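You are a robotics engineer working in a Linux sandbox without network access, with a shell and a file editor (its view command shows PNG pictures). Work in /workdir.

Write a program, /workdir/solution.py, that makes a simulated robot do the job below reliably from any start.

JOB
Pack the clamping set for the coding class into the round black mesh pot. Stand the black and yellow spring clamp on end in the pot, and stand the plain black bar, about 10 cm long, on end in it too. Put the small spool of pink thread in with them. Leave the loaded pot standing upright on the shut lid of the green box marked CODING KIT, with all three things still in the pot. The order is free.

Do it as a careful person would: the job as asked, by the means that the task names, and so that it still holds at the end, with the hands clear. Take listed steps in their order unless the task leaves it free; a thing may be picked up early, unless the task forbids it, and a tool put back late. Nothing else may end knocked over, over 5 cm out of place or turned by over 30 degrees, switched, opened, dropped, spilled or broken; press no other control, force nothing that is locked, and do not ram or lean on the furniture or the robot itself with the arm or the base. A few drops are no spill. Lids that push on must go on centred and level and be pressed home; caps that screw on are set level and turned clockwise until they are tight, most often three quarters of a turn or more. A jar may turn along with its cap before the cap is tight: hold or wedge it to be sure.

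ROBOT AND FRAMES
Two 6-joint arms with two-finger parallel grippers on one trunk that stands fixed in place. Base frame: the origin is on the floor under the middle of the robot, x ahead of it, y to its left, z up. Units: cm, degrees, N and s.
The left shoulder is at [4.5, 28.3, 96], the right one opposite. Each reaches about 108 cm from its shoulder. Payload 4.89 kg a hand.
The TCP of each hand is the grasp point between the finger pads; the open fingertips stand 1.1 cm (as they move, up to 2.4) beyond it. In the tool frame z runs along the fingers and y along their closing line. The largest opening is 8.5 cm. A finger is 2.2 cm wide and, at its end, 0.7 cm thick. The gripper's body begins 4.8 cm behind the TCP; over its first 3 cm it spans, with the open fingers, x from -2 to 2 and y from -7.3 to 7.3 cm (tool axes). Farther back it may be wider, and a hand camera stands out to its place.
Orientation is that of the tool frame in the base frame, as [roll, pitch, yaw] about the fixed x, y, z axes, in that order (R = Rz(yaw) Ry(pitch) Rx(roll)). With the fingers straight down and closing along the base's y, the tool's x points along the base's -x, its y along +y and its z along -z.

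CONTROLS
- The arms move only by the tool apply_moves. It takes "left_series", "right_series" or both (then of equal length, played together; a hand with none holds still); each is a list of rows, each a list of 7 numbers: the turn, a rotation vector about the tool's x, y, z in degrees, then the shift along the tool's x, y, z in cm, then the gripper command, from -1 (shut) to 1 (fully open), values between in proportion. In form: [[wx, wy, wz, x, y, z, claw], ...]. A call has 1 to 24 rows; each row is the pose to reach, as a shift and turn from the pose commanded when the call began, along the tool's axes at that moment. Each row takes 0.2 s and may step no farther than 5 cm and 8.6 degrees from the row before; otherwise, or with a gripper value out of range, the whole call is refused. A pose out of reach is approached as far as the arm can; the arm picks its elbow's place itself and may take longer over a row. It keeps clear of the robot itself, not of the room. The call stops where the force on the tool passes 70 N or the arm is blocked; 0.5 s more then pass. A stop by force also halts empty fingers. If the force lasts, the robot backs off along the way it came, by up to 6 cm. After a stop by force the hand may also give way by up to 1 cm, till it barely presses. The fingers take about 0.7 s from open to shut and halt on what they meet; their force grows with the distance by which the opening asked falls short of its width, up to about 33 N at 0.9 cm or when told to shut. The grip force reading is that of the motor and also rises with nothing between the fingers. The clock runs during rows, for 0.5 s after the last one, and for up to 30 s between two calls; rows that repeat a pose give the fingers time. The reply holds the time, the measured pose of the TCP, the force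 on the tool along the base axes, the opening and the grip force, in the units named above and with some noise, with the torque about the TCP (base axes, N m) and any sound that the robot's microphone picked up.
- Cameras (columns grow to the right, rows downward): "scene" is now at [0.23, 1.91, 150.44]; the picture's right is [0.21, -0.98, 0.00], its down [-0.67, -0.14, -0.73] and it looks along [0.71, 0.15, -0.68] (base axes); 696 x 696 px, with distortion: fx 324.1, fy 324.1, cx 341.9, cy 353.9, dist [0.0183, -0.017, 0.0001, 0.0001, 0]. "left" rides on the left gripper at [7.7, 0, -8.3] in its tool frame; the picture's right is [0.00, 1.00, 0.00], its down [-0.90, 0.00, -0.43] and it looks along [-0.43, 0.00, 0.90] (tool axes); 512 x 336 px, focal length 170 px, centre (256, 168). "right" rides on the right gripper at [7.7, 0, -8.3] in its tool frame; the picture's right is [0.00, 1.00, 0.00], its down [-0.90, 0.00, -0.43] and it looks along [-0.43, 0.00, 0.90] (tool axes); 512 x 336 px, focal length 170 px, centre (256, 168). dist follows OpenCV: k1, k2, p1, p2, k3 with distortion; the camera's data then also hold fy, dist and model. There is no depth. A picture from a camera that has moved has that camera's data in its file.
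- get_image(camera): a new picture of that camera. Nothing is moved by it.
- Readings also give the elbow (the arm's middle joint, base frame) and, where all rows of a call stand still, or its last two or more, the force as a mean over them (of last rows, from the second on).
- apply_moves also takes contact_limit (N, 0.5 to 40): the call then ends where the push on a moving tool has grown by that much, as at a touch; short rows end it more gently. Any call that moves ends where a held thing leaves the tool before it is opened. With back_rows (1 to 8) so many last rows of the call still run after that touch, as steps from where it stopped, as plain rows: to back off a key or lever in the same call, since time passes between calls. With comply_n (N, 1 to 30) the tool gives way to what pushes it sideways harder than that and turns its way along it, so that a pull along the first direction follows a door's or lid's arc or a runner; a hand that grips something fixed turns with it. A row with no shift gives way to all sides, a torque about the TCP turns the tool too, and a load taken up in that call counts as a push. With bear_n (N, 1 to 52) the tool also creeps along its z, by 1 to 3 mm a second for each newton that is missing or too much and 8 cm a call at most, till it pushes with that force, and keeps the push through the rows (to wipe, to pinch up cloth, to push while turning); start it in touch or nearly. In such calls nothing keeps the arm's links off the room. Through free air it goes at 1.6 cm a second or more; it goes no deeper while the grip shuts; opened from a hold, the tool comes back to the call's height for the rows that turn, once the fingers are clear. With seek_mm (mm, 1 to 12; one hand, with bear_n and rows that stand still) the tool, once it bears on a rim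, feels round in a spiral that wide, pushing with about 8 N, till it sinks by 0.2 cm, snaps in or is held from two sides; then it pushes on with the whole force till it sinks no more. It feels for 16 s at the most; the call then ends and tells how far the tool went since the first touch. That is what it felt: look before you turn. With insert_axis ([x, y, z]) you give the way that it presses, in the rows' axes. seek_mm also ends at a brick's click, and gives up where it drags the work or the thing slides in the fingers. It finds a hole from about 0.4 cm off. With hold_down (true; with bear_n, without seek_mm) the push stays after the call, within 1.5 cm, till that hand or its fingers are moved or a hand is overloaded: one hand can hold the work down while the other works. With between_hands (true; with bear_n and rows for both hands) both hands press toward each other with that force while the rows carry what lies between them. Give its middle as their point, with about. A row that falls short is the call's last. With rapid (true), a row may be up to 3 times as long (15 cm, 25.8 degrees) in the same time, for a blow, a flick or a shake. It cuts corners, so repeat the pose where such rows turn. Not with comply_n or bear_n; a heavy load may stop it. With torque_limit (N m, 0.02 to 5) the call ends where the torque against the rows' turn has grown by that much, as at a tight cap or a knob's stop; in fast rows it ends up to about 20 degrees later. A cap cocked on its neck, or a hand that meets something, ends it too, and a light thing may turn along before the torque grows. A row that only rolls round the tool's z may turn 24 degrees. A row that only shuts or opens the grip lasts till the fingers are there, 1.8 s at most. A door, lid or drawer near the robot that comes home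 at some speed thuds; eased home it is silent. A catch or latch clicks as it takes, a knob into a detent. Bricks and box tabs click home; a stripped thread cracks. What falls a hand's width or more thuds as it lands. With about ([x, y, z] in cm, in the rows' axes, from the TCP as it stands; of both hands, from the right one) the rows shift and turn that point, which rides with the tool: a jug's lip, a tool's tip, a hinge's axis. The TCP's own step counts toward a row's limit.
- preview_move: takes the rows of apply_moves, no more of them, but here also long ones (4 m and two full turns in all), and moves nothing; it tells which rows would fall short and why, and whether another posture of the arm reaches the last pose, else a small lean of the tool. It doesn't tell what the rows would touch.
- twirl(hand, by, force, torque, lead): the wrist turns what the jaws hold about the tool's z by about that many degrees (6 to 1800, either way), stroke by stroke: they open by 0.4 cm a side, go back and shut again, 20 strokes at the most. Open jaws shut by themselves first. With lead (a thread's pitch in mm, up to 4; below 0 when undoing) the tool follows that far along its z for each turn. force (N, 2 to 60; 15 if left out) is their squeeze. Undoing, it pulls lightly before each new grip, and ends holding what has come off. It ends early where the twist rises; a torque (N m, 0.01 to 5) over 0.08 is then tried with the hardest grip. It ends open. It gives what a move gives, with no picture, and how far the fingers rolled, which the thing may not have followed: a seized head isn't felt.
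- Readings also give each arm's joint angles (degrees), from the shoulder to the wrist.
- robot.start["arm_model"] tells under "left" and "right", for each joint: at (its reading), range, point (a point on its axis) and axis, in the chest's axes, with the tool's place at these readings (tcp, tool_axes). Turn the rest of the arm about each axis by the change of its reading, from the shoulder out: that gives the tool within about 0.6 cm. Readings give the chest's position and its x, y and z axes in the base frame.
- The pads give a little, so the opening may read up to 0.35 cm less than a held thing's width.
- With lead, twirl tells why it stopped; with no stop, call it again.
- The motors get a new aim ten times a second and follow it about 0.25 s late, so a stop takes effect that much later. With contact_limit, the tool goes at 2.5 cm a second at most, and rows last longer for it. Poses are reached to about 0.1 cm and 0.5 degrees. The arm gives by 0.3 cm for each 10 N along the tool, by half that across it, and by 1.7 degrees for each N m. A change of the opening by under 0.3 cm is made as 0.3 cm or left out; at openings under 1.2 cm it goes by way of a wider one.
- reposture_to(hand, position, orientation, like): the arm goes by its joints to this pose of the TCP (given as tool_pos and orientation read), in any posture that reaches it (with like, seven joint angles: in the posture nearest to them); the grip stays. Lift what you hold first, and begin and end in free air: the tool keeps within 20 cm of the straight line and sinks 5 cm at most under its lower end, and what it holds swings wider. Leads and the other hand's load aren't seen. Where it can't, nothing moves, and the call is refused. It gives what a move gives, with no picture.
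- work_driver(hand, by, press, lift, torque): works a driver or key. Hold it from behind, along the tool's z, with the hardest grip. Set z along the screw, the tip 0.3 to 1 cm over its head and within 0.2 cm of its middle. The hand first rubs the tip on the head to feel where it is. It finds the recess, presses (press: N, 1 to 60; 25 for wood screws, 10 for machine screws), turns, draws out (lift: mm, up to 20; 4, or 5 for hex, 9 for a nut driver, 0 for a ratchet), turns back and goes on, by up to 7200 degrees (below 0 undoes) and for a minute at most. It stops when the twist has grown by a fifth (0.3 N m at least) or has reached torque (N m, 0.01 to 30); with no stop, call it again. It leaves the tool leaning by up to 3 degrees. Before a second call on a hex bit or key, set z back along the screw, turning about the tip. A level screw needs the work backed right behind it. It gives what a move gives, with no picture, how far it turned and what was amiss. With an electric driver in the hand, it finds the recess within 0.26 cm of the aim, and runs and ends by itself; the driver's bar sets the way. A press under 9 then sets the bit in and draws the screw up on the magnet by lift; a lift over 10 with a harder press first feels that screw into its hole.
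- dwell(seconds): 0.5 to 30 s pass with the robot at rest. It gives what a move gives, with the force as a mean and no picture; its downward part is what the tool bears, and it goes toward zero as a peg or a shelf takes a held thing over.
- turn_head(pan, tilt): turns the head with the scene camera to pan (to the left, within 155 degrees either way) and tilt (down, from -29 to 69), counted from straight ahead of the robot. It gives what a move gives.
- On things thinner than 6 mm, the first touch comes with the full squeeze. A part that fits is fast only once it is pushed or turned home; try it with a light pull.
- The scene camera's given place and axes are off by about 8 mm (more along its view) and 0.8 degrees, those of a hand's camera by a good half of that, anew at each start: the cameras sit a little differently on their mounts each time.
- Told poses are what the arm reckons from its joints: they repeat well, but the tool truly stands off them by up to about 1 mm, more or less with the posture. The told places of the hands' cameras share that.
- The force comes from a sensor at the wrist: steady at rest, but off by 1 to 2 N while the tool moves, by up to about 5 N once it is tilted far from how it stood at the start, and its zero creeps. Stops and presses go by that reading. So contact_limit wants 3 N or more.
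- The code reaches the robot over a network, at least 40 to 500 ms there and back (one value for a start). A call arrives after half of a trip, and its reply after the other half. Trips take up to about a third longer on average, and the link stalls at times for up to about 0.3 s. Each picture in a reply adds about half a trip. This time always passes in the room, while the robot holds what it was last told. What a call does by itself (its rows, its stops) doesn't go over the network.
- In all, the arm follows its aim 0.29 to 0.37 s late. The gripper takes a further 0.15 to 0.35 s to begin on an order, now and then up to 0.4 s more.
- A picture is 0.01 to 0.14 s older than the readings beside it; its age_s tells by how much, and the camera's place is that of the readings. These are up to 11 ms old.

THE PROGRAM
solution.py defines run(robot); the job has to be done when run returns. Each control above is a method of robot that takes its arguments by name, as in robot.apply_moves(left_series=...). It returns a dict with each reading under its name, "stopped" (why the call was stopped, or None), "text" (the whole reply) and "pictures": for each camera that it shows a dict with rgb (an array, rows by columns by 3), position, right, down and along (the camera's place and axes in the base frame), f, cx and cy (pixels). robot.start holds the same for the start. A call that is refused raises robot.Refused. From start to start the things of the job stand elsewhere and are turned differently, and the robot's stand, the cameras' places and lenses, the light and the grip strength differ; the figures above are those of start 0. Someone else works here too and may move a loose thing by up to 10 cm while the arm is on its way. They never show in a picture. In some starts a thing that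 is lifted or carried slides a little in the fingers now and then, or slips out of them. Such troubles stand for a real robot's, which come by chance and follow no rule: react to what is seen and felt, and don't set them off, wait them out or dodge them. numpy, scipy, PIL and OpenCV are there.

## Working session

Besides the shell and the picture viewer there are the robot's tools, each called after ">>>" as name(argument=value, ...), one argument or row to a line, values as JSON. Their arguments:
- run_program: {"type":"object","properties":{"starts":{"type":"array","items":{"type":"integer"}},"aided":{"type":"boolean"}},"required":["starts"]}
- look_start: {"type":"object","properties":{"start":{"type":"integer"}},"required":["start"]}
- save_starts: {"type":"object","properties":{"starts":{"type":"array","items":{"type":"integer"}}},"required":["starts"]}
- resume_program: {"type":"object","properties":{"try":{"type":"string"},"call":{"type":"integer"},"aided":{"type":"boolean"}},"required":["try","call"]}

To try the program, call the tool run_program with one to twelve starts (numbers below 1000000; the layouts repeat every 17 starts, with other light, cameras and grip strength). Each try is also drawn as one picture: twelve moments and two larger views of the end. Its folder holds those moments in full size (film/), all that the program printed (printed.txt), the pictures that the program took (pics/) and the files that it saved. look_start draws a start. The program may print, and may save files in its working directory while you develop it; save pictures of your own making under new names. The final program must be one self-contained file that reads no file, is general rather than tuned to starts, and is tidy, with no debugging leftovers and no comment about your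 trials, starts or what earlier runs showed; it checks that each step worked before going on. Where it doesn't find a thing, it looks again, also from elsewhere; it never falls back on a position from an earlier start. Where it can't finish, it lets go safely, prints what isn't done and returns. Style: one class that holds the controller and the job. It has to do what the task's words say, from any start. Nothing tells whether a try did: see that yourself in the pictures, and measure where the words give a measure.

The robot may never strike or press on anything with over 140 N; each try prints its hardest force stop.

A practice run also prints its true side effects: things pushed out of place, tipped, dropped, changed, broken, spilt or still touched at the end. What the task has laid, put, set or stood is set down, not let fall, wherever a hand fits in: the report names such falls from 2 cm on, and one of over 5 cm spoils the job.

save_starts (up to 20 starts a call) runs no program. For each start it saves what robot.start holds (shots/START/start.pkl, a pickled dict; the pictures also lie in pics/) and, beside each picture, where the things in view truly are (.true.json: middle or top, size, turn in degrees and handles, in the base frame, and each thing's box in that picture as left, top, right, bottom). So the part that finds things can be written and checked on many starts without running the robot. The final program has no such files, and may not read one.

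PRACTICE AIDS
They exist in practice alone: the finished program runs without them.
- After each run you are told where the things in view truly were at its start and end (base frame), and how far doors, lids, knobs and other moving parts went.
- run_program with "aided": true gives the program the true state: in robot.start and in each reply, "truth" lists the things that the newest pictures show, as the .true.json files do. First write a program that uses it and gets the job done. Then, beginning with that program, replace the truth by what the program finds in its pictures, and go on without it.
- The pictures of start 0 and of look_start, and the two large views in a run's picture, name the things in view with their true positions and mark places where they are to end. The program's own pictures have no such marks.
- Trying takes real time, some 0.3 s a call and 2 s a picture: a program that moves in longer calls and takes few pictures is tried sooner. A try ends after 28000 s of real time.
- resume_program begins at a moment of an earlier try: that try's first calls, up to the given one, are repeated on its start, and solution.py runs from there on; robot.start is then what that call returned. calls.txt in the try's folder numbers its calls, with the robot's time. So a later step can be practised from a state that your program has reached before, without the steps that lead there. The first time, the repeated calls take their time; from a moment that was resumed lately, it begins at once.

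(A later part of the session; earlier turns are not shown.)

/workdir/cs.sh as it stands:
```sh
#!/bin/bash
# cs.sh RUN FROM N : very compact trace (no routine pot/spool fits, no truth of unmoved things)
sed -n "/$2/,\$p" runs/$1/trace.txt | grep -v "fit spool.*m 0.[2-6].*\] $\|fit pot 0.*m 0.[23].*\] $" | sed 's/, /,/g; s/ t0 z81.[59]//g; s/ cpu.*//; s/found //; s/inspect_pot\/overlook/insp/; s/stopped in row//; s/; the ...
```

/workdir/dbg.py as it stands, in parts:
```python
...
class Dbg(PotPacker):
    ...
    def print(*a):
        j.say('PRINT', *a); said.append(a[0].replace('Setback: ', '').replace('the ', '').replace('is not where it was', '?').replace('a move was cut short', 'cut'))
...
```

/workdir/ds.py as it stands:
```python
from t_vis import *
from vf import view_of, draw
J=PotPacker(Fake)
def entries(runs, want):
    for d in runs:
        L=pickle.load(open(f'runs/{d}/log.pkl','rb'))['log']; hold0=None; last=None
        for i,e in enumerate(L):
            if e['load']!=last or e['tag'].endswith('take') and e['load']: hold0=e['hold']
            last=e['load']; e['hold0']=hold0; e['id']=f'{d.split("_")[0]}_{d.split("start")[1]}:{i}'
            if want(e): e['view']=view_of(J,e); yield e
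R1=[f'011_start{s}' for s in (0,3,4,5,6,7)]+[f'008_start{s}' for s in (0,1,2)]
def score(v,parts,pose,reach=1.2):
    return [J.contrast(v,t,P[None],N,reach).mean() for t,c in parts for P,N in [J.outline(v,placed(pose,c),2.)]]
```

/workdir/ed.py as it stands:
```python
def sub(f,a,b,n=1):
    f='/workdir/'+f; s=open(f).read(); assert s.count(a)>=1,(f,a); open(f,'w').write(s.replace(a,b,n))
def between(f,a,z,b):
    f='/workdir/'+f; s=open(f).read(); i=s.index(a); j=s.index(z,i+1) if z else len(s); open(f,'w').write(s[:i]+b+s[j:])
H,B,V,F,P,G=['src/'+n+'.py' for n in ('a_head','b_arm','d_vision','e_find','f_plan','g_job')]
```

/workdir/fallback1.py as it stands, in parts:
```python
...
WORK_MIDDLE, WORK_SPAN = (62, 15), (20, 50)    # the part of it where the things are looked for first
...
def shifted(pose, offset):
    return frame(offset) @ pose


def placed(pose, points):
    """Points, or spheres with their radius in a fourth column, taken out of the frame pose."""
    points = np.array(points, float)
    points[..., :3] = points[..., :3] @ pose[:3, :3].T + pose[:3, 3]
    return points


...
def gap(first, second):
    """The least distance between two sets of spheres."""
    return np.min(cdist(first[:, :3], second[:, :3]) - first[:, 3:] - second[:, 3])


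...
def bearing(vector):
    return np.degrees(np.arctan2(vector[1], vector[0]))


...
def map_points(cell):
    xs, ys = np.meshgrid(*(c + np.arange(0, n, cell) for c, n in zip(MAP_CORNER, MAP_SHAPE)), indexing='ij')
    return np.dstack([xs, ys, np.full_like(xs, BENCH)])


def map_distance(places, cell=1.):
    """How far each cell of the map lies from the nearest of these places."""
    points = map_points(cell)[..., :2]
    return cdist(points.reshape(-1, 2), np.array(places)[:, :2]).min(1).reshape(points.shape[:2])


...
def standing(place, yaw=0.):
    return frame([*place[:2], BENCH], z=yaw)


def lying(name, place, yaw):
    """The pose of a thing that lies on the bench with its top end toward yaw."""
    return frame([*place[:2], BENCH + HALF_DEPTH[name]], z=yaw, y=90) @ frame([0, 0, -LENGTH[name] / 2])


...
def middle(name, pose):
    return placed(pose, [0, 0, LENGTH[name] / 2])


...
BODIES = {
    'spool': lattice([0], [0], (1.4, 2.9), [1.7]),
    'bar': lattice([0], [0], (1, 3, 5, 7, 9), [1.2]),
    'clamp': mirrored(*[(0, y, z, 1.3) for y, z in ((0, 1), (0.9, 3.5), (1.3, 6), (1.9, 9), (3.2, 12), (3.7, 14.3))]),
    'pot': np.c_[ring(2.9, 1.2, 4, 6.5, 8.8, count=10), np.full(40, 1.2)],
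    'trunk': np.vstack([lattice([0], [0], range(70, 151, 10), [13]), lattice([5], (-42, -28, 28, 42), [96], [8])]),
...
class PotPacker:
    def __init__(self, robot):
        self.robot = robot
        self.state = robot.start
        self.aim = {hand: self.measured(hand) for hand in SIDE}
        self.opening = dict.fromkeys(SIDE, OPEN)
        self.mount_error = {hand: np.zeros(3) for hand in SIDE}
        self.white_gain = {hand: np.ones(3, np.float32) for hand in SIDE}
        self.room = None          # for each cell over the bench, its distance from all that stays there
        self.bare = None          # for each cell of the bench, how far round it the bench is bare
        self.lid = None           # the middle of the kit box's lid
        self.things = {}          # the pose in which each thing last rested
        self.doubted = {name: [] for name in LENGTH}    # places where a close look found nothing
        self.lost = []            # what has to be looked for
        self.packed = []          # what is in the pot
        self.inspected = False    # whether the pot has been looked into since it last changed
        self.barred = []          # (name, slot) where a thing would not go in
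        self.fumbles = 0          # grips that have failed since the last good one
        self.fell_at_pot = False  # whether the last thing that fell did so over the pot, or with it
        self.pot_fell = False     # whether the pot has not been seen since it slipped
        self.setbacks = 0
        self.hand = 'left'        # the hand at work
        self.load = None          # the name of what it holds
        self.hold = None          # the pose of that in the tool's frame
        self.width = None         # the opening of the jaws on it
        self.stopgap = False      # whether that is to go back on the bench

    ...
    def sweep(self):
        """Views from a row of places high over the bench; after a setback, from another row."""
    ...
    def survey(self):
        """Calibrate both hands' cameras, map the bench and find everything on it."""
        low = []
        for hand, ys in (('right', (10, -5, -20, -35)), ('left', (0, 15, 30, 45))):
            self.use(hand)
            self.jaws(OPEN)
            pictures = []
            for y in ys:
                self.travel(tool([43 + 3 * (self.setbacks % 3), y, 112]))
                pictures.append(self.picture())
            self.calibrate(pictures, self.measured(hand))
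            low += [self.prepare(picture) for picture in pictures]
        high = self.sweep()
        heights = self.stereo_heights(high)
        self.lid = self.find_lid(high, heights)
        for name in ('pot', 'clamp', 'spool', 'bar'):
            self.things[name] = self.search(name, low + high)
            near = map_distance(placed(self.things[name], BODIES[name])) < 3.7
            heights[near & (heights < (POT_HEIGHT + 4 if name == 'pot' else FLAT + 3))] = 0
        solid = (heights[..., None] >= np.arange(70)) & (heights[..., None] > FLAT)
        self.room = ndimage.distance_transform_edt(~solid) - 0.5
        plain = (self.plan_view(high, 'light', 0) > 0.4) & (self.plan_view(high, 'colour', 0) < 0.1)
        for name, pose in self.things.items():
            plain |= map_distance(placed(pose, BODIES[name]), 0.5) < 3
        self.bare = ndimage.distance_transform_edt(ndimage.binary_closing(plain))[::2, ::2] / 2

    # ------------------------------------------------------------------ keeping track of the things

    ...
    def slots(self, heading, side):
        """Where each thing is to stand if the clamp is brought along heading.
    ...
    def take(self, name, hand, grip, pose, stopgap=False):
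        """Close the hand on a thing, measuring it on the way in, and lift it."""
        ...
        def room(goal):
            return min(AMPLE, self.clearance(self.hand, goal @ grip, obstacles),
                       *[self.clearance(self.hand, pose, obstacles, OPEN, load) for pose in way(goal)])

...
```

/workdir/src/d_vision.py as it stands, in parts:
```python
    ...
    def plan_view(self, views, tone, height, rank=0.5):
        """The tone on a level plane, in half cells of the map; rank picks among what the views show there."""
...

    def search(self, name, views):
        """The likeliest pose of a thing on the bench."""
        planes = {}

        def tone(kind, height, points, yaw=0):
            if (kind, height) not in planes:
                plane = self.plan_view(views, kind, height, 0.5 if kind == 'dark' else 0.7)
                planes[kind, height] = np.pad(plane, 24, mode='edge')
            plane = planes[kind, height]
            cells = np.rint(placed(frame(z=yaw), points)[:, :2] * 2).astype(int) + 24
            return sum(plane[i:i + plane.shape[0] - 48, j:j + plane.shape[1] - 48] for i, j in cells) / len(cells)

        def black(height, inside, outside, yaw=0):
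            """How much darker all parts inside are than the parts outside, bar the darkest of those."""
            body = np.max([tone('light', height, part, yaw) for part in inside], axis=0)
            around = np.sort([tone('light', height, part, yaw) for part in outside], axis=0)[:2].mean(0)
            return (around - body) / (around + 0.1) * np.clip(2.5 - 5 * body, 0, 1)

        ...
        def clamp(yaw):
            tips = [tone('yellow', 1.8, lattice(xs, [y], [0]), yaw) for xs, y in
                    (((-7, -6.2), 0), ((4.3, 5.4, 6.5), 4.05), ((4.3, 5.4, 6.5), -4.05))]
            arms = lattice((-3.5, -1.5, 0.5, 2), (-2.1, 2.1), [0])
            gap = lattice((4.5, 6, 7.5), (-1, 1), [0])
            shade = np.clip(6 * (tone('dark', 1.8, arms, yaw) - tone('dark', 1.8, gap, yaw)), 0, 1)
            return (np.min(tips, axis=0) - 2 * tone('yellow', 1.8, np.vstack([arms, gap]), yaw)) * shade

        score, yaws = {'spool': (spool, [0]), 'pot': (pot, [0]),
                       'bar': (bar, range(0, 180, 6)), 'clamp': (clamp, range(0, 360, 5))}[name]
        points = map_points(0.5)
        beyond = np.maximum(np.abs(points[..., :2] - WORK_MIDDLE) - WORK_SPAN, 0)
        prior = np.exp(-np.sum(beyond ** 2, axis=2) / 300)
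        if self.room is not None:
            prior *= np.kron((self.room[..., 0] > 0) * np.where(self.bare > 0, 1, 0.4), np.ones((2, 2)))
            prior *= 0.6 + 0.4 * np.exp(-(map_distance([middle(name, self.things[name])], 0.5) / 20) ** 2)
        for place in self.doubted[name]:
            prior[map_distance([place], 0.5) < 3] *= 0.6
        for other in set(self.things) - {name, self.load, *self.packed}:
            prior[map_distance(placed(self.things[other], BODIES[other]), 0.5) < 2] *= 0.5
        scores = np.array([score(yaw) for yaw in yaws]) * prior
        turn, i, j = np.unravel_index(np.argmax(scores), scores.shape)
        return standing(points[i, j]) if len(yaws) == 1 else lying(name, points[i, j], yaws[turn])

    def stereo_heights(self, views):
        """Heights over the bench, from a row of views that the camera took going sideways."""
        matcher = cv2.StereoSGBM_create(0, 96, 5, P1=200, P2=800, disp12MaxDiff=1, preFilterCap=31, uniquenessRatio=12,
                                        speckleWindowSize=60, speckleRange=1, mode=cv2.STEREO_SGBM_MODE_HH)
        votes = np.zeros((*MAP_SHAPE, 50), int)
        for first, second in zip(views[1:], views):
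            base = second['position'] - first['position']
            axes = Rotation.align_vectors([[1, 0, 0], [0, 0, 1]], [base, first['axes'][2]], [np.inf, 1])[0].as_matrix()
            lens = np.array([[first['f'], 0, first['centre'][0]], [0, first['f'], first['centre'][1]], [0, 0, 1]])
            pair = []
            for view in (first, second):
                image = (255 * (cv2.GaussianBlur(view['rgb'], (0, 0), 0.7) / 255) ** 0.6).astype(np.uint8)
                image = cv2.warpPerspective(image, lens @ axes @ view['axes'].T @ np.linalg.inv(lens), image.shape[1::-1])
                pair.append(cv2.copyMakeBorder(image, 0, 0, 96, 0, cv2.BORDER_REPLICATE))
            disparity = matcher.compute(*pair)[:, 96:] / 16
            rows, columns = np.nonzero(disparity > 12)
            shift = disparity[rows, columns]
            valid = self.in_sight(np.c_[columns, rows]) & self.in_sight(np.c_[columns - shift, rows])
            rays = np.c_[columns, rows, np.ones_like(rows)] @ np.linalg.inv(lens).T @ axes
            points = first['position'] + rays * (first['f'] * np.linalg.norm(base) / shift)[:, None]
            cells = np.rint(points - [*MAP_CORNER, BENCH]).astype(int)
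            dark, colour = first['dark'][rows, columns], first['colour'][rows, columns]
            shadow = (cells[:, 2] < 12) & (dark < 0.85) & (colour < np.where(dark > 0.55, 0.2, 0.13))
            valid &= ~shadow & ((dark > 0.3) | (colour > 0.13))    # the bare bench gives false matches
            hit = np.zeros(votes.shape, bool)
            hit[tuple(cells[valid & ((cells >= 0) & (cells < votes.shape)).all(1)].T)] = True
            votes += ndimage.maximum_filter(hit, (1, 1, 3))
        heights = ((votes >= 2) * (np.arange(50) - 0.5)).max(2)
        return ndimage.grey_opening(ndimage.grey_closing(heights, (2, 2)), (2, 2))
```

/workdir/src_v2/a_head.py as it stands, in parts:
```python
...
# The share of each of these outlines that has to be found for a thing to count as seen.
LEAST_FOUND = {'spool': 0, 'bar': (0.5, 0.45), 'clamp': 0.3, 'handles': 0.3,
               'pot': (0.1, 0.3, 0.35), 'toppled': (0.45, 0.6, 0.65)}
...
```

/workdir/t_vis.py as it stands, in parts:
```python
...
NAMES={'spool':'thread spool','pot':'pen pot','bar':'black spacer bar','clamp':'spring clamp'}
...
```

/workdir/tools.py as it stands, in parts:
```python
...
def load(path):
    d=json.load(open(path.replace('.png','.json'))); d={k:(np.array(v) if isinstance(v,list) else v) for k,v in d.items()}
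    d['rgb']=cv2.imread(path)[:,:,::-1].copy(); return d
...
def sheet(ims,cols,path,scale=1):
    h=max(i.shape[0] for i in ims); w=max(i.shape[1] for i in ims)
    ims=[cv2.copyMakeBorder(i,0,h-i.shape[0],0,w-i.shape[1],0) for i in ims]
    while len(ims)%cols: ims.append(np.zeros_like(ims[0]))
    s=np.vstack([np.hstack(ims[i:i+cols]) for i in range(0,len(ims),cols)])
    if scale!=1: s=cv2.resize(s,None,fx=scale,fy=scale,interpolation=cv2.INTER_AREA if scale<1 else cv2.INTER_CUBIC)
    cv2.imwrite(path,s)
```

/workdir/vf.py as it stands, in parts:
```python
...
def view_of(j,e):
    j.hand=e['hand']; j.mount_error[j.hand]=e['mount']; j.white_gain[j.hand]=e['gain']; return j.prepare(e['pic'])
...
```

View /workdir/v/a.png

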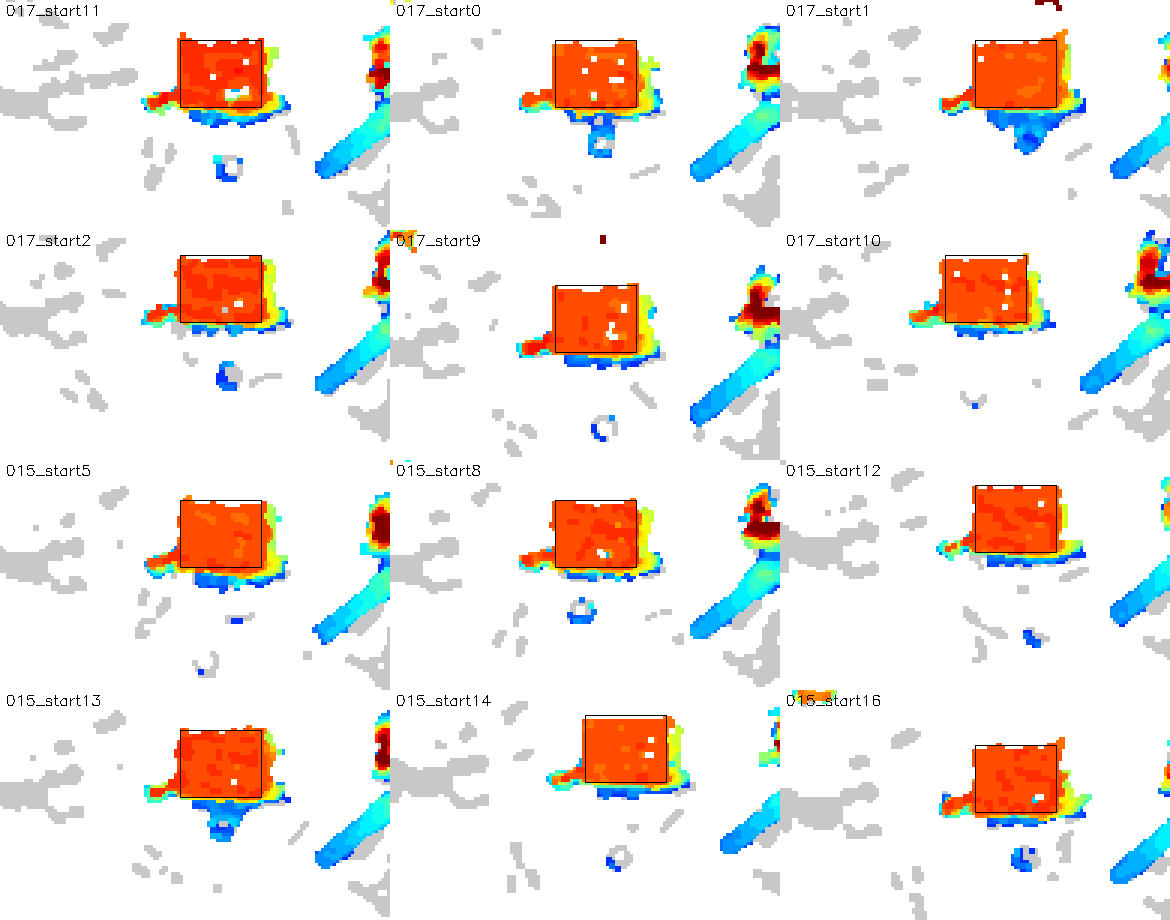

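```bash
cd /workdir && cat > e1.py <<'E'
from ed import *
sub(V,'''    def search(self, name, views):
        """The likeliest pose of a thing on the bench."""
''','''    def match(self, name, views):
        """How well each half cell of the map would do as a thing's middle, and with which yaw."""
''')
between(V,"        score, yaws = {'spool': (spool","    def stereo_heights",'''        score, yaws = {'spool': (spool, [0]), 'pot': (pot, [0]),
                       'bar': (bar, range(0, 180, 6)), 'clamp': (clamp, range(0, 360, 5))}[name]
        scores = np.array([score(yaw) for yaw in yaws])
        return np.maximum(scores.max(0), 0), np.take(yaws, scores.argmax(0))

    def search(self, name, views):
        """The likeliest pose of a thing on the bench. Clutter that was there before counts for little."""
        scores, yaws = self.match(name, views)
        points = map_points(0.5)
        if self.room is not None:
            clutter, solid = (np.kron(cells <= 0, np.ones((2, 2))) for cells in (self.bare, self.room[..., 12]))
            scores -= 0.8 * ndimage.maximum_filter(clutter * self.match(name, self.first_views)[0], 5)
            scores *= (1 - solid) * (1 - 0.3 * clutter)
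            scores *= 0.6 + 0.4 * np.exp(-(map_distance([middle(name, self.things[name])], 0.5) / 20) ** 2)
        beyond = np.maximum(np.abs(points[..., :2] - WORK_MIDDLE) - WORK_SPAN, 0)
        scores *= np.exp(-np.sum(beyond ** 2, axis=2) / 300)
        for place in self.doubted[name]:
            scores[map_distance([place], 0.5) < 3] *= 0.6
        for other in set(self.things) - {name, self.load, *self.packed, *self.lost}:
            scores[map_distance(placed(self.things[other], BODIES[other]), 0.5) < 2] *= 0.3
        best = np.unravel_index(np.argmax(scores), scores.shape)
        return standing(points[best]) if name in ('spool', 'pot') else lying(name, points[best], yaws[best])

''')
sub(F,'''        high = self.sweep()
        heights = self.stereo_heights(high)
''','''        self.chart(low, self.sweep())

    def chart(self, low, high):
        """Make the map, from views that were taken low and high over the bench."""
        heights = self.stereo_heights(high)
''')
sub(F,"        self.bare = ndimage.distance_transform_edt(ndimage.binary_closing(plain))[::2, ::2] / 2\n","        self.bare = ndimage.distance_transform_edt(ndimage.binary_closing(plain))[::2, ::2] / 2\n        self.first_views = high\n")
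sub(H,"        self.lid = None ","        self.first_views = []     # the bench as it was when these were mapped\n        self.lid = None ")
E
python3 e1.py; cat > t_k.py <<'E'
from ds import *
import itertools
for d in sys.argv[1:]:
    try: L=pickle.load(open(f'runs/{d}/log.pkl','rb'))['log']
    except Exception: continue
    G=[list(g) for k,g in itertools.groupby(L,key=lambda e:'seek/sweep' in e['tag']) if k]
    if not G or 'survey' not in L[16]['tag']: continue
    J=PotPacker(Fake); J.chart([view_of(J,e) for e in L[:8]],[view_of(J,e) for e in L[8:17]]); res=[]; done=set()
    for g in G:
        T={}
        for e in g: T.update(e['truth'])
        V=[view_of(J,e) for e in g]; e=g[0]
        for n,N in NAMES.items():
            if N not in T or n==e['load'] or T[N]['foot_top_z'][0]>81.7 or T[N]['foot_top_z'][0]<80: continue
            c=np.array(T[N]['centre']); key=(n,*np.round(c[:2]/2))
            if key in done: continue
            done.add(key)
            J.things=dict(e['things']); J.load=e['load']; J.packed=[p for p in e['packed'] if p!=n]; J.lost=[n]; J.pot_fell=T.get('pen pot',{'tilt':0})['tilt']>30
            J.things[n]=shifted(J.things[n],[8,-8,0])
            p=J.search(n,V); err=np.linalg.norm(middle(n,p)[:2]-c[:2])
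            res.append(n[0] if err<3.2 else f'{n}!{np.round(middle(n,p)[:2]).tolist()}/{c[:2].tolist()}t{T[N]["tilt"]}')
    print(d,*res,flush=True)
E
(python3 t_k.py $(cd runs; ls -d 012* 013* 014* 015*) > k1.txt 2>&1 &) ; python3 t_k.py $(cd runs; ls -d 016* 017*) > k2.txt 2>&1; sleep 20; cat k1.txt k2.txt
```

```text
012_start3 p b c
012_start4 p b c
012_start5 p b c
012_start6 pot![69.0, 10.0]/[71.5, 7.1]t0
012_start7 s p b c
014_start6 p b c b p s pot![68.0, 2.0]/[69.6, 4.3]t90
015_start10 s p b c
015_start11 p b c
015_start13 s p b c b
015_start8 p b c c
016_start1 p
016_start14 p b c p
016_start15 p b c pot![70.0, -9.0]/[72.4, -6.4]t0
016_start16 s p b c s pot![64.0, 4.0]/[66.1, 6.8]t0
016_start2 s b c
016_start9 s p b c
017_start0 p bar![68.0, 9.0]/[73.9, -7.9]t180 c c
017_start1 s p b c s pot![64.0, 2.0]/[65.2, 5.4]t90 b
017_start10 s p b c
017_start11 p b c b
017_start2 p b c
```

```bash
cd /workdir && ./cs.sh 017_start0 'left the tool' 40 's/spool:\[[^]]*\]//'
```

```text
 151.1 STOP right 14 the held thing left the tool short [-5.35,0.01,-4.11] F [0.0,0.0,-1.4] op 0.0 z 101.39 heard: thud
 151.1 PRINT a move was cut short.
 156.7 PIC 28 insp  pot:[67.8,8.7,86.4]
 181.8 search bar [68.0,9.0,82.4] true [73.9,-7.9,82.4] 180
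 185.2 PIC 38 seek/overlook  pot:[67.8,8.7,86.4]
 185.2 fit bar 0/1 [0.28,0.4] m 0.12 moved [1.31,4.37] err [-5.89,17.99,0.0] NONE
 185.2 PRINT the bar is not where it was.
 188.3 PIC 39 insp  pot:[67.8,8.7,86.4]
 213.8 search bar [67.5,9.0,82.4] true [73.9,-7.9,82.4] 180
 217.9 PIC 49 seek/overlook  pot:[67.8,8.7,86.4]
 217.9 fit bar 0/1 [0.3,0.4] m 0.17 moved [1.28,4.83] err [-5.43,17.7,0.0] NONE
 217.9 PRINT the bar is not where it was.
 221.8 PIC 50 insp  pot:[67.8,8.7,86.4]
 247.9 search bar [49.0,30.0,82.4] true [73.9,-7.9,82.4] 180
 251.6 PIC 60 seek/overlook  pot:[67.8,8.7,86.4]
 251.6 fit bar 0/1 [0.51,0.6] m 0.19 moved [0.63,1.89] err [-25.37,37.88,0.0] 
 251.6 plan bar None
 254.9 PIC 61 make_room/overlook  pot:[67.8,8.7,86.4]
 254.9 fit bar 0/1 [0.52,0.6] m 0.17 moved [0.24,0.7] err [-25.31,38.08,0.0] 
 268.8 PIC 62 make_room/take  pot:[67.8,8.7,86.4]
 268.8 fit bar 0/1 [0.48,0.73] m 0.17 moved [0.29,1.66] err [-25.44,38.01,0.0] NONE
 268.8 PRINT the bar is not where it was.
 276.1 PIC 63 insp  pot:[67.8,8.7,86.4]
 303.4 search bar [67.5,9.0,82.4] true [73.9,-7.9,82.4] 180
 307.7 PIC 73 seek/overlook  pot:[67.8,8.7,86.4]
 307.7 fit bar 0/1 [0.34,0.78] m 0.24 moved [1.46,13.95] err [-5.36,17.52,0.0] NONE
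 307.7 PRINT the bar is not where it was.
 311.6 PIC 74 insp  pot:[67.8,8.7,86.4]
 337.2 search bar [73.5,-8.0,82.4] true [73.9,-7.9,82.4] 180
 341.4 PIC 84 seek/overlook  pot:[67.8,8.7,86.4]
 341.4 fit bar 0/1 [0.87,0.67] m 0.45 moved [0.23,0.65] err [-0.21,-0.08,0.0] 
 341.4 plan bar left tilt 62.0 slot 37.0
 347.6 PIC 85 take  pot:[67.8,8.7,86.4]
 347.6 fit bar 0/1 [0.77,0.5] m 0.3 moved [0.14,0.59] err [-0.29,0.08,0.0] 
 350.4 PIC 86 take  pot:[67.8,8.7,86.4]
 350.4 fit bar 0/1 [0.79,0.47] m 0.27 moved [0.05,0.69] err [-0.27,0.02,0.0] 
 357.1 grip 1.59 33.1
 361.4 PIC 87 take  pot:[67.8,8.7,86.4] bar:[73.7,-7.8,96.4] t180 z95.5
 363.4 fit bar 1/16 [0.78,0.28] m 0.24 moved [0.86,1.38] err [-2.26,-2.68,-3.57] NONE
 371.4 PIC 88 insp  pot:[67.8,8.7,86.4] bar:[68.0,17.5,100.8] t142 z97.0
```

```bash
cd /workdir && cat > t_r.py <<'E'
from ds import *
d=sys.argv[1]; a,b=int(sys.argv[2]),int(sys.argv[3]); n=sys.argv[4]
L=pickle.load(open(f'runs/{d}/log.pkl','rb'))['log']
J.chart([view_of(J,e) for e in L[:8]],[view_of(J,e) for e in L[8:17]])
V=[view_of(J,e) for e in L[a:b]]
ims=[J.plan_view(V,'light',1.2,.5),J.match(n,V)[0],J.match(n,J.first_views)[0],np.kron((J.room[...,12]>0)*np.where(J.bare>0,1,.4),np.ones((2,2)))]
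ims=[cv2.resize((255*np.clip(im,0,1)[60:170,70:270][::-1,::-1]).astype(np.uint8),None,fx=2.5,fy=2.5) for im in ims]
sheet([cv2.cvtColor(i,8) for i in ims],2,'v/a.png')
E
python3 t_r.py 017_start0 29 38 bar
```

```text
(no output)
```

View /workdir/v/a.png

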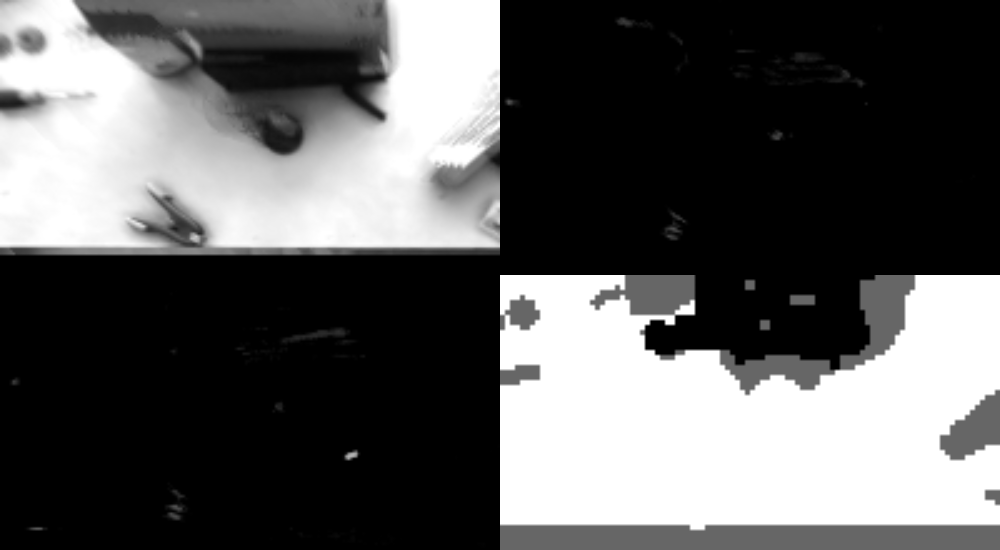

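```bash
cd /workdir && cat > e1.py <<'E'
from ed import *
sub(V,'''            """How much darker all parts inside are than the parts outside, bar the darkest of those."""
''','''            """How much darker all parts inside are than the darker of the parts outside."""
''')
sub(V,"axis=0)[:2].mean(0)","axis=0)[:sides].mean(0)")
sub(V,"        planes = {}\n","        planes = {}\n        sides = 2 if self.room is None else 5    # what has fallen may lie against something dark\n")
E
python3 e1.py; cat runs/01[2-7]*/trace.txt | awk '/PIC/{t=$4} /fit bar/{print t, $0}' | python3 -c "
import sys,re,numpy as np
R=[]
for l in sys.stdin:
    m=re.search(r'(\S+) .*fit bar (\d+)/(\d+) found \[(.*?), (.*?)\] m (\S+) moved .* err \[(.*)\]',l)
    if m: R.append((int(m[3])>1,float(m[4]),float(m[5]),float(m[6]),np.linalg.norm(eval(m[7])),m[2]))
for held in (0,1):
    for good in (1,0):
        r=sorted((a[1:4]+(round(float(a[4]),1),a[5]) for a in R if a[0]==held and (a[4]<.9)==good),reverse=not good)
        print(held,good,len(r),r[:12])
"; (python3 t_k.py $(cd runs; ls -d 012* 013* 014* 015*) > k1.txt 2>&1 &) ; python3 t_k.py $(cd runs; ls -d 016* 017*) > k2.txt 2>&1; sleep 20; cat k1.txt k2.txt | grep '!'
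```

```text
0 1 116 [(0.6, 0.72, 0.43, 0.2, '0'), (0.61, 0.76, 0.43, 0.2, '0'), (0.64, 0.78, 0.42, 0.2, '0'), (0.7, 0.76, 0.35, 0.1, '0'), (0.76, 0.76, 0.43, 0.1, '0'), (0.76, 0.82, 0.43, 0.1, '0'), (0.77, 0.5, 0.3, 0.3, '0'), (0.79, 0.47, 0.27, 0.3, '0'), (0.87, 0.67, 0.45, 0.2, '0'), (0.87, 0.73, 0.42, 0.1, '0'), (0.87, 0.76, 0.42, 0.1, '0'), (0.9, 0.6, 0.39, 0.4, '0')]
0 0 25 [(0.96, 0.78, 0.43, 27.3, '0'), (0.96, 0.67, 0.42, 27.3, '0'), (0.96, 0.67, 0.33, 27.4, '0'), (0.96, 0.56, 0.34, 27.4, '0'), (0.94, 0.67, 0.43, 27.4, '0'), (0.7, 0.55, 0.37, 57.3, '0'), (0.69, 0.5, 0.37, 57.1, '0'), (0.64, 0.3, 0.1, 42.9, '0'), (0.58, 0.5, 0.2, 56.3, '0'), (0.52, 0.6, 0.17, 45.7, '0'), (0.51, 0.6, 0.19, 45.6, '0'), (0.51, 0.56, 0.16, 17.4, '0')]
1 1 74 [(0.58, 0.78, 0.36, 0.5, '13'), (0.71, 0.68, 0.31, 0.9, '0'), (0.71, 0.71, 0.58, 0.1, '0'), (0.74, 0.67, 0.36, 0.1, '0'), (0.75, 0.76, 0.43, 0.5, '12'), (0.77, 0.68, 0.57, 0.2, '0'), (0.77, 0.69, 0.48, 0.1, '0'), (0.79, 0.7, 0.57, 0.2, '0'), (0.79, 0.78, 0.4, 0.1, '0'), (0.8, 0.76, 0.43, 0.1, '0'), (0.8, 0.77, 0.49, 0.1, '0'), (0.81, 0.17, 0.15, 0.2, '0')]
1 0 28 [(0.94, 0.74, 0.7, 1.0, '8'), (0.93, 0.8, 0.7, 1.1, '7'), (0.93, 0.8, 0.46, 1.7, '1'), (0.92, 0.78, 0.53, 1.2, '5'), (0.91, 0.61, 0.44, 1.3, '2'), (0.9, 0.65, 0.61, 1.0, '0'), (0.87, 0.5, 0.37, 1.4, '0'), (0.84, 0.62, 0.38, 1.0, '9'), (0.83, 0.44, 0.21, 1.3, '0'), (0.81, 0.5, 0.33, 3.4, '4'), (0.81, 0.28, 0.42, 1.9, '5'), (0.8, 0.29, 0.45, 2.5, '5')]
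012_start6 pot![69.0, 10.0]/[71.5, 7.1]t0
014_start6 p b c b p s pot![68.0, 2.0]/[69.6, 4.3]t90
016_start15 p b c pot![70.0, -9.0]/[72.4, -6.4]t0
016_start16 s p b c s pot![64.0, 4.0]/[66.1, 6.8]t0
016_start9 s p bar![42.0, -0.0]/[44.9, 28.8]t154 c
017_start1 s p b c s pot![64.0, 2.0]/[65.2, 5.4]t90 b
```

```bash
cd /workdir && sed -i "s/'bar': (0.5, 0.45)/'bar': (0.55, 0.4)/" src/a_head.py && grep -n PRINT runs/017_start10/trace.txt | cut -c1-90; ./cs.sh 017_start10 'DROP' 42
```

```text
13:  63.0 PRINT Setback: the spool is not where it was.
77: 284.1 PRINT Setback: the clamp does not get to the floor of the pot.
90: 339.0 PRINT Setback: the clamp does not get to the floor of the pot.
105: 396.6 PRINT Setback: the clamp does not get to the floor of the pot.
121: 455.1 PRINT Setback: the clamp does not get to the floor of the pot.
136: 513.7 PRINT Setback: the clamp does not get to the floor of the pot.
151: 573.9 PRINT Setback: the clamp does not get to the floor of the pot.
166: 631.2 PRINT Setback: the clamp does not get to the floor of the pot.
183: 692.8 PRINT Setback: the clamp does not get to the floor of the pot.
191: 715.1 PRINT Setback: the clamp has caught on the rim.
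207: 773.1 PRINT Setback: the clamp does not get to the floor of the pot.
224: 835.2 PRINT Setback: the clamp does not get to the floor of the pot.
248: 914.6 PRINT DROP 38
249: 914.6 PRINT Setback: there is no way for the pot.
254: 944.1 PRINT Not done: the clamp is not in the pot; the pot does not stand on the lid.
 914.6 PRINT DROP 38
 914.6 PRINT there is no way for the pot.
 915.7 PIC 77 recover/follow_pot spool:[41.9,30.4,1.4] t90 z-0.2 pot:[52.9,26.4,4.0] t90 z-1.3 bar:[3.4,10.5,14.9] t180 z14.0 clamp:[62.4,16.5,111.5] t87 z103.6
 915.7 fit pot 0/2 [0.13,0.27,0.23] m 0.08 moved [1.19,0.0] err [11.5,-7.58,107.9] NONE
 928.0 PIC 78 unload/put_aside spool:[41.9,30.4,1.4] t90 z-0.2 pot:[52.9,26.4,4.0] t90 z-1.3 bar:[3.4,10.5,14.9] t180 z14.0 clamp:[72.4,29.5,86.6] t28 z82.4
 932.5 STOP left touch short [0.02,-0.05,5.26] F [-0.2,0.8,2.5] op 5.74 z 85.26
 944.1 PRINT Not done: the clamp is not in the pot; the pot does not stand on the lid.
```

```bash
cd /workdir && sed -n 36,106p runs/017_start10/trace.txt | grep -v "fit pot" | sed 's/, /,/g; s/ t0 z81.[59]//g; s/ cpu.*//; s/found //; s/inspect_pot\/overlook/insp/; s/  */ /g' | cut -c1-180
```

```text
 142.5 fit spool 17/22 [1.0,0.58,0.5] m 0.35 moved [1.66,4.82] err [0.31,0.24,0.0] 
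 142.5 plan bar right tilt 46.0 slot -57.0
 151.0 PIC 38 take spool:[61.3,15.8,83.3] t90 z81.6 pot:[61.3,14.9,86.4]
 151.0 fit bar 0/1 [1.0,0.73] m 0.55 moved [0.65,1.08] err [-0.16,0.1,0.0] 
 153.3 PIC 39 take spool:[61.3,15.8,83.3] t90 z81.6 pot:[61.3,14.9,86.4]
 153.3 fit bar 0/1 [1.0,0.72] m 0.54 moved [0.16,0.43] err [-0.04,0.11,0.0] 
 159.1 grip 1.59 23.3
 163.0 PIC 40 take spool:[61.3,15.8,83.3] t90 z81.6 pot:[61.3,14.9,86.4] bar:[53.2,-21.4,96.4] t0 z95.5
 164.3 fit bar 0/16 [1.0,0.74] m 0.54 moved [0.0,0.0] err [-0.04,0.11,0.0] 
 171.2 PIC 41 insp spool:[61.3,15.8,83.3] t90 z81.6 pot:[61.3,14.9,86.4] bar:[63.0,6.1,100.4] t55 z95.8
 173.0 fit bar 0/16 [0.99,0.57] m 0.6 moved [0.0,0.0] err [0.01,0.06,0.08] 
 173.0 plan bar right tilt 46.0 slot -57.0
 177.9 PIC 42 insert/present spool:[61.3,15.8,83.3] t90 z81.6 pot:[61.3,14.9,86.4] bar:[57.3,10.4,98.1] t90 z93.1
 179.1 fit bar 0/16 [0.96,0.74] m 0.74 moved [0.0,0.0] err [-0.02,0.08,0.1] 
 192.9 STOP right touch short [-0.01,0.0,1.26] F [-1.4,-0.2,1.7] op 1.59 z 91.83
 192.9 PIC 43 insert spool:[60.5,15.8,83.3] t90 z81.3 pot:[61.3,14.9,86.4] bar:[62.7,13.1,86.9] t91 z81.9
 194.1 glimpse 0.3 0.25
 200.4 PIC 44 insp spool:[60.5,15.8,83.3] t90 z81.3 pot:[61.3,14.9,86.4] bar:[62.7,13.1,86.9] t90 z81.9
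 200.4 fit spool 17/22 [0.93,0.85,0.0] m 0.32 moved [1.05,4.58] err [0.31,0.16,0.0] 
 200.4 plan clamp left tilt 56.36 slot -20.0
 214.3 PIC 45 take spool:[60.5,15.8,83.3] t90 z81.3 pot:[61.3,14.9,86.4] bar:[62.7,13.1,86.9] t90 z81.9
 214.3 fit clamp 0/1 [1.0,1.0,1.0] m 0.82 moved [0.41,0.62] err [-0.15,0.28,0.0] 
 216.6 PIC 46 take spool:[60.5,15.8,83.3] t90 z81.3 pot:[61.3,14.9,86.4] bar:[62.7,13.1,86.9] t90 z81.9
 216.6 fit clamp 0/1 [1.0,1.0,0.97] m 0.77 moved [0.1,0.05] err [-0.09,0.21,0.0] 
 222.2 grip 1.48 23.4
 226.1 PIC 47 take spool:[60.5,15.8,83.3] t90 z81.3 pot:[61.3,14.9,86.4] bar:[62.7,13.1,86.9] t90 z81.9 clamp:[70.5,42.8,96.8] t1 z95.5
 227.3 fit clamp 0/16 [0.97,0.9,0.98] m 0.71 moved [0.22,3.15] err [-0.0,0.04,-0.25] 
 234.8 PIC 48 insp spool:[60.5,15.8,83.3] t90 z81.3 pot:[61.3,14.9,86.4] bar:[62.7,13.1,86.9] t90 z81.9 clamp:[60.3,19.9,99.4] t44 z93.1
 236.8 fit clamp 0/16 [1.0,0.86,0.92] m 0.66 moved [0.15,2.01] err [0.15,-0.01,-0.15] 
 236.8 plan clamp left tilt 56.04 slot -20.0
 241.9 PIC 49 insert/present spool:[60.5,15.8,83.3] t90 z81.3 pot:[61.3,14.9,86.4] bar:[62.7,13.1,86.9] t90 z81.9 clamp:[58.4,7.5,102.0] t83 z94.3
 243.2 fit clamp 0/16 [1.0,0.62,0.96] m 0.54 moved [0.21,1.31] err [0.18,-0.18,-0.03] 
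 255.0 STOP left touch short [0.01,-0.1,1.14] F [-0.2,2.0,1.6] op 1.48 z 98.07
 260.3 STOP left touch short [0.07,-0.03,1.11] F [0.3,2.1,1.3] op 1.48 z 98.1
 265.6 STOP left touch short [-0.05,0.06,1.13] F [1.0,1.8,1.5] op 1.48 z 98.1
 270.7 STOP left touch short [-0.0,-0.02,1.68] F [0.8,2.3,0.6] op 1.48 z 98.61
 276.3 STOP left touch short [0.04,-0.02,1.14] F [0.8,1.6,1.7] op 1.48 z 98.01
 281.8 STOP left touch short [-0.02,-0.05,1.08] F [0.3,2.0,1.2] op 1.48 z 98.05
 284.1 PRINT Setback: the clamp does not get to the floor of the pot.
 289.6 PIC 50 insp spool:[59.4,16.3,83.3] t90 z81.3 pot:[60.3,15.6,86.4] bar:[62.0,13.9,86.9] t90 z81.9 clamp:[60.3,19.9,99.5] t42 z93.4
 291.6 fit clamp 0/16 [0.97,0.86,0.92] m 0.66 moved [0.71,3.35] err [0.14,-0.08,-0.19] 
 291.6 plan clamp left tilt 58.42 slot -20.0
 296.9 PIC 51 insert/present spool:[59.4,16.3,83.3] t90 z81.3 pot:[60.3,15.6,86.4] bar:[62.0,13.9,86.9] t90 z81.9 clamp:[57.4,8.2,102.1] t83 z94.4
 298.3 fit clamp 0/16 [1.0,0.59,1.0] m 0.55 moved [0.19,1.07] err [0.16,-0.2,-0.05] 
 310.0 STOP left touch short [-0.02,0.04,1.11] F [1.0,1.9,1.3] op 1.48 z 98.05
 315.3 STOP left touch short [-0.07,0.07,1.04] F [0.0,1.9,1.9] op 1.48 z 98.04
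 320.6 STOP left touch short [0.07,-0.05,1.08] F [0.8,1.7,2.1] op 1.48 z 98.05
 325.9 STOP left touch short [-0.02,0.05,1.11] F [1.5,1.7,1.9] op 1.48 z 98.05
 331.2 STOP left touch short [-0.05,-0.0,1.09] F [0.5,1.9,1.8] op 1.48 z 97.97
 336.6 STOP left touch short [0.1,-0.06,1.2] F [0.5,1.9,0.8] op 1.48 z 98.17
 339.0 PRINT Setback: the clamp does not get to the floor of the pot.
 344.6 PIC 52 insp spool:[58.7,16.8,83.3] t90 z81.4 pot:[59.3,16.1,86.4] bar:[61.3,14.6,86.9] t90 z81.9 clamp:[59.1,20.6,99.6] t39 z93.8
 346.7 fit clamp 0/16 [1.0,0.85,0.92] m 0.66 moved [0.78,3.55] err [0.12,-0.09,-0.19] 
 346.7 plan clamp left tilt 61.09 slot -40.0
 351.8 PIC 53 insert/present spool:[58.7,16.8,83.3] t90 z81.4 pot:[59.3,16.1,86.4] bar:[61.3,14.6,86.9] t90 z81.9 clamp:[54.0,10.1,102.3] t82 z94.6
 353.0 fit clamp 0/16 [1.0,0.62,0.98] m 0.6 moved [0.3,0.87] err [0.06,-0.21,0.01] 
 364.1 STOP left touch short [-0.04,0.05,0.51] F [0.0,2.5,2.6] op 1.48 z 98.27
 369.2 STOP left touch short [-0.02,0.05,0.49] F [0.3,2.2,2.0] op 1.48 z 98.31
 374.5 STOP left touch short [0.04,-0.03,0.39] F [0.0,2.7,1.6] op 1.48 z 98.19
 379.8 STOP left touch short [0.03,-0.01,0.23] F [0.0,2.6,2.2] op 1.48 z 97.99
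 381.1 STOP left touch short [-0.02,0.01,3.63] F [0.0,2.8,2.0] op 1.48 z 97.99
 386.4 STOP left touch short [-0.05,-0.0,0.26] F [0.0,2.5,2.1] op 1.48 z 97.96
 387.6 STOP left touch short [-0.03,-0.0,3.65] F [0.0,2.6,2.5] op 1.48 z 97.95
 394.3 STOP left touch short [-0.0,0.05,3.27] F [-0.2,2.4,1.4] op 1.48 z 97.67
 396.6 PRINT Setback: the clamp does not get to the floor of the pot.
 402.8 PIC 54 insp spool:[57.5,17.3,83.3] t90 z81.3 pot:[58.6,17.1,86.4] bar:[60.8,16.0,86.9] t90 z81.9 clamp:[58.2,21.0,99.5] t39 z93.6
```

```bash
cd /workdir && sed -n 22,36p runs/017_start10/trace.txt | grep -v "fit pot" | sed 's/, /,/g; s/ t0 z81.[59]//g; s/ cpu.*//; s/found //; s/inspect_pot\/overlook/insp/; s/  */ /g' | cut -c1-180; python3 - <<'E'
import pickle,glob,numpy as np
for f in sorted(glob.glob('runs/01[2-7]*/log.pkl')):
    L=pickle.load(open(f,'rb'))['log']
    for i,e in enumerate(L[:-1]):
        if e['tag']=='insert' and e['load']=='spool':
            a=e['truth'].get('thread spool'); b=L[i+1]['truth'].get('thread spool'); p=L[i+1]['truth'].get('pen pot')
            if a and b and p: print(f[5:-8],a['foot_top_z'][0],a['tilt'],'->',b['tilt'],np.round(np.hypot(*np.subtract(b['centre'],p['centre'])[:2]),1),end=' | ')
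E
```

```text
 99.7 fit spool 0/14 [0.5,1.0,1.0] m 0.5 moved [0.08,0.0] err [0.05,0.21,0.05] 
 102.8 PIC 32 take pot:[61.2,14.9,86.4]
 102.8 fit spool 0/14 [0.54,1.0,1.0] m 0.54 moved [0.13,0.0] err [-0.0,0.1,0.05] 
 110.1 grip 2.77 23.7
 114.0 PIC 33 take spool:[73.6,-5.1,97.6] t0 z95.5 pot:[61.2,14.9,86.4]
 118.4 PIC 34 insp spool:[64.8,24.1,101.7] t6 z99.4 pot:[61.2,14.9,86.4]
 120.2 plan spool right tilt 16.0 slot -44.0
 123.0 PIC 35 insert/present spool:[58.2,9.8,95.4] t0 z93.2 pot:[61.2,14.9,86.4]
 134.5 PIC 36 insert spool:[62.7,13.5,86.0] t0 z83.9 pot:[61.2,14.9,86.4]
 135.8 glimpse 0.28 0.2
 142.5 PIC 37 insp spool:[61.3,15.8,83.3] t90 z81.6 pot:[61.3,14.9,86.4]
 142.5 fit spool 17/22 [1.0,0.58,0.5] m 0.35 moved [1.66,4.82] err [0.31,0.24,0.0] 
014_start6 93.2 0 -> 0 1.9 | 014_start6 84.0 0 -> 0 2.0 | 015_start10 93.1 1 -> 1 1.8 | 015_start10 83.8 1 -> 0 1.8 | 015_start11 93.1 1 -> 1 2.1 | 015_start11 83.8 1 -> 0 2.1 | 015_start12 93.2 0 -> 0 2.1 | 015_start12 81.9 0 -> 0 2.1 | 015_start13 93.2 0 -> 0 1.9 | 015_start13 83.9 0 -> 0 2.1 | 015_start14 93.2 0 -> 0 2.1 | 015_start14 83.9 0 -> 0 2.1 | 015_start16 93.2 0 -> 0 2.1 | 015_start16 83.9 0 -> 0 2.1 | 015_start5 93.1 0 -> 0 2.1 | 015_start5 83.8 0 -> 0 2.1 | 015_start8 93.1 0 -> 0 2.1 | 015_start8 83.8 0 -> 0 2.0 | 016_start1 83.9 0 -> 0 1.9 | 016_start14 83.8 0 -> 0 1.9 | 016_start15 83.9 0 -> 0 2.0 | 016_start16 83.9 0 -> 0 2.0 | 016_start2 83.9 0 -> 0 1.8 | 016_start9 83.9 0 -> 0 2.0 | 017_start0 84.0 0 -> 0 1.8 | 017_start1 83.9 0 -> 0 1.8 | 017_start10 83.9 0 -> 90 0.9 | 017_start11 83.9 0 -> 0 1.9 | 017_start2 83.9 1 -> 0 2.2 | 017_start9 84.0 0 -> 0 1.9 | 
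```

```bash
cd /workdir && cat > t_p2.py <<'E'
from ds import *
L=pickle.load(open('runs/017_start10/log.pkl','rb'))['log']
for k in (38,45):
  e=L[k]; J.things=dict(e['things']); f=J.things['pot'][:3,3]
  print({n:(np.round(middle(n,J.things[n])-f,1).tolist(),round(bearing(J.things[n][:3,2]))) for n in e['packed']}, e['truth']['thread spool']['yaw'])
  for h in range(-100,101,20):
    print(h,[[round(float(gap(placed(s[new],BODIES[new]),placed(J.things[old],BODIES[old]))),1) for old in e['packed'] for new in ('bar','clamp') if new not in e['packed']] for s in (J.slots(h,1),J.slots(h,-1))])
E
python3 t_p2.py; python3 vf.py 3 017_start10 x4,45 37 44 48
```

```text
{'spool': ([0.2, 0.9, 1.8], 95)} 8.0
-100 [[-0.5, -2.6], [-0.2, -2.6]]
-80 [[-0.6, -2.4], [-0.2, -2.4]]
-60 [[-0.7, -1.9], [-0.3, -1.9]]
-40 [[-0.7, -1.4], [-0.4, -1.4]]
-20 [[-0.8, -1.0], [-0.5, -1.0]]
0 [[-1.1, -1.0], [-0.6, -1.0]]
20 [[-1.6, -1.0], [-0.7, -1.0]]
40 [[-2.0, -1.0], [-0.8, -1.0]]
60 [[-1.9, -1.0], [-0.8, -1.0]]
80 [[-1.5, -1.1], [-1.3, -1.1]]
100 [[-0.9, -1.2], [-1.8, -1.2]]
{'spool': ([-0.5, 0.8, 1.8], 95), 'bar': ([1.4, -1.8, 5.5], 104)} 9.0
-100 [[-2.0, -0.3], [-2.0, -0.3]]
-80 [[-2.5, 0.3], [-2.5, 0.3]]
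-60 [[-2.5, 0.8], [-2.5, 0.8]]
-40 [[-2.1, 0.7], [-2.1, 0.7]]
-20 [[-1.7, 0.2], [-1.7, 0.2]]
0 [[-1.7, -0.4], [-1.7, -0.4]]
20 [[-1.7, -1.1], [-1.7, -1.1]]
40 [[-1.5, -1.8], [-1.5, -1.8]]
60 [[-1.4, -2.2], [-1.4, -2.2]]
80 [[-1.2, -1.6], [-1.2, -1.6]]
100 [[-1.1, -1.7], [-1.1, -1.7]]
```

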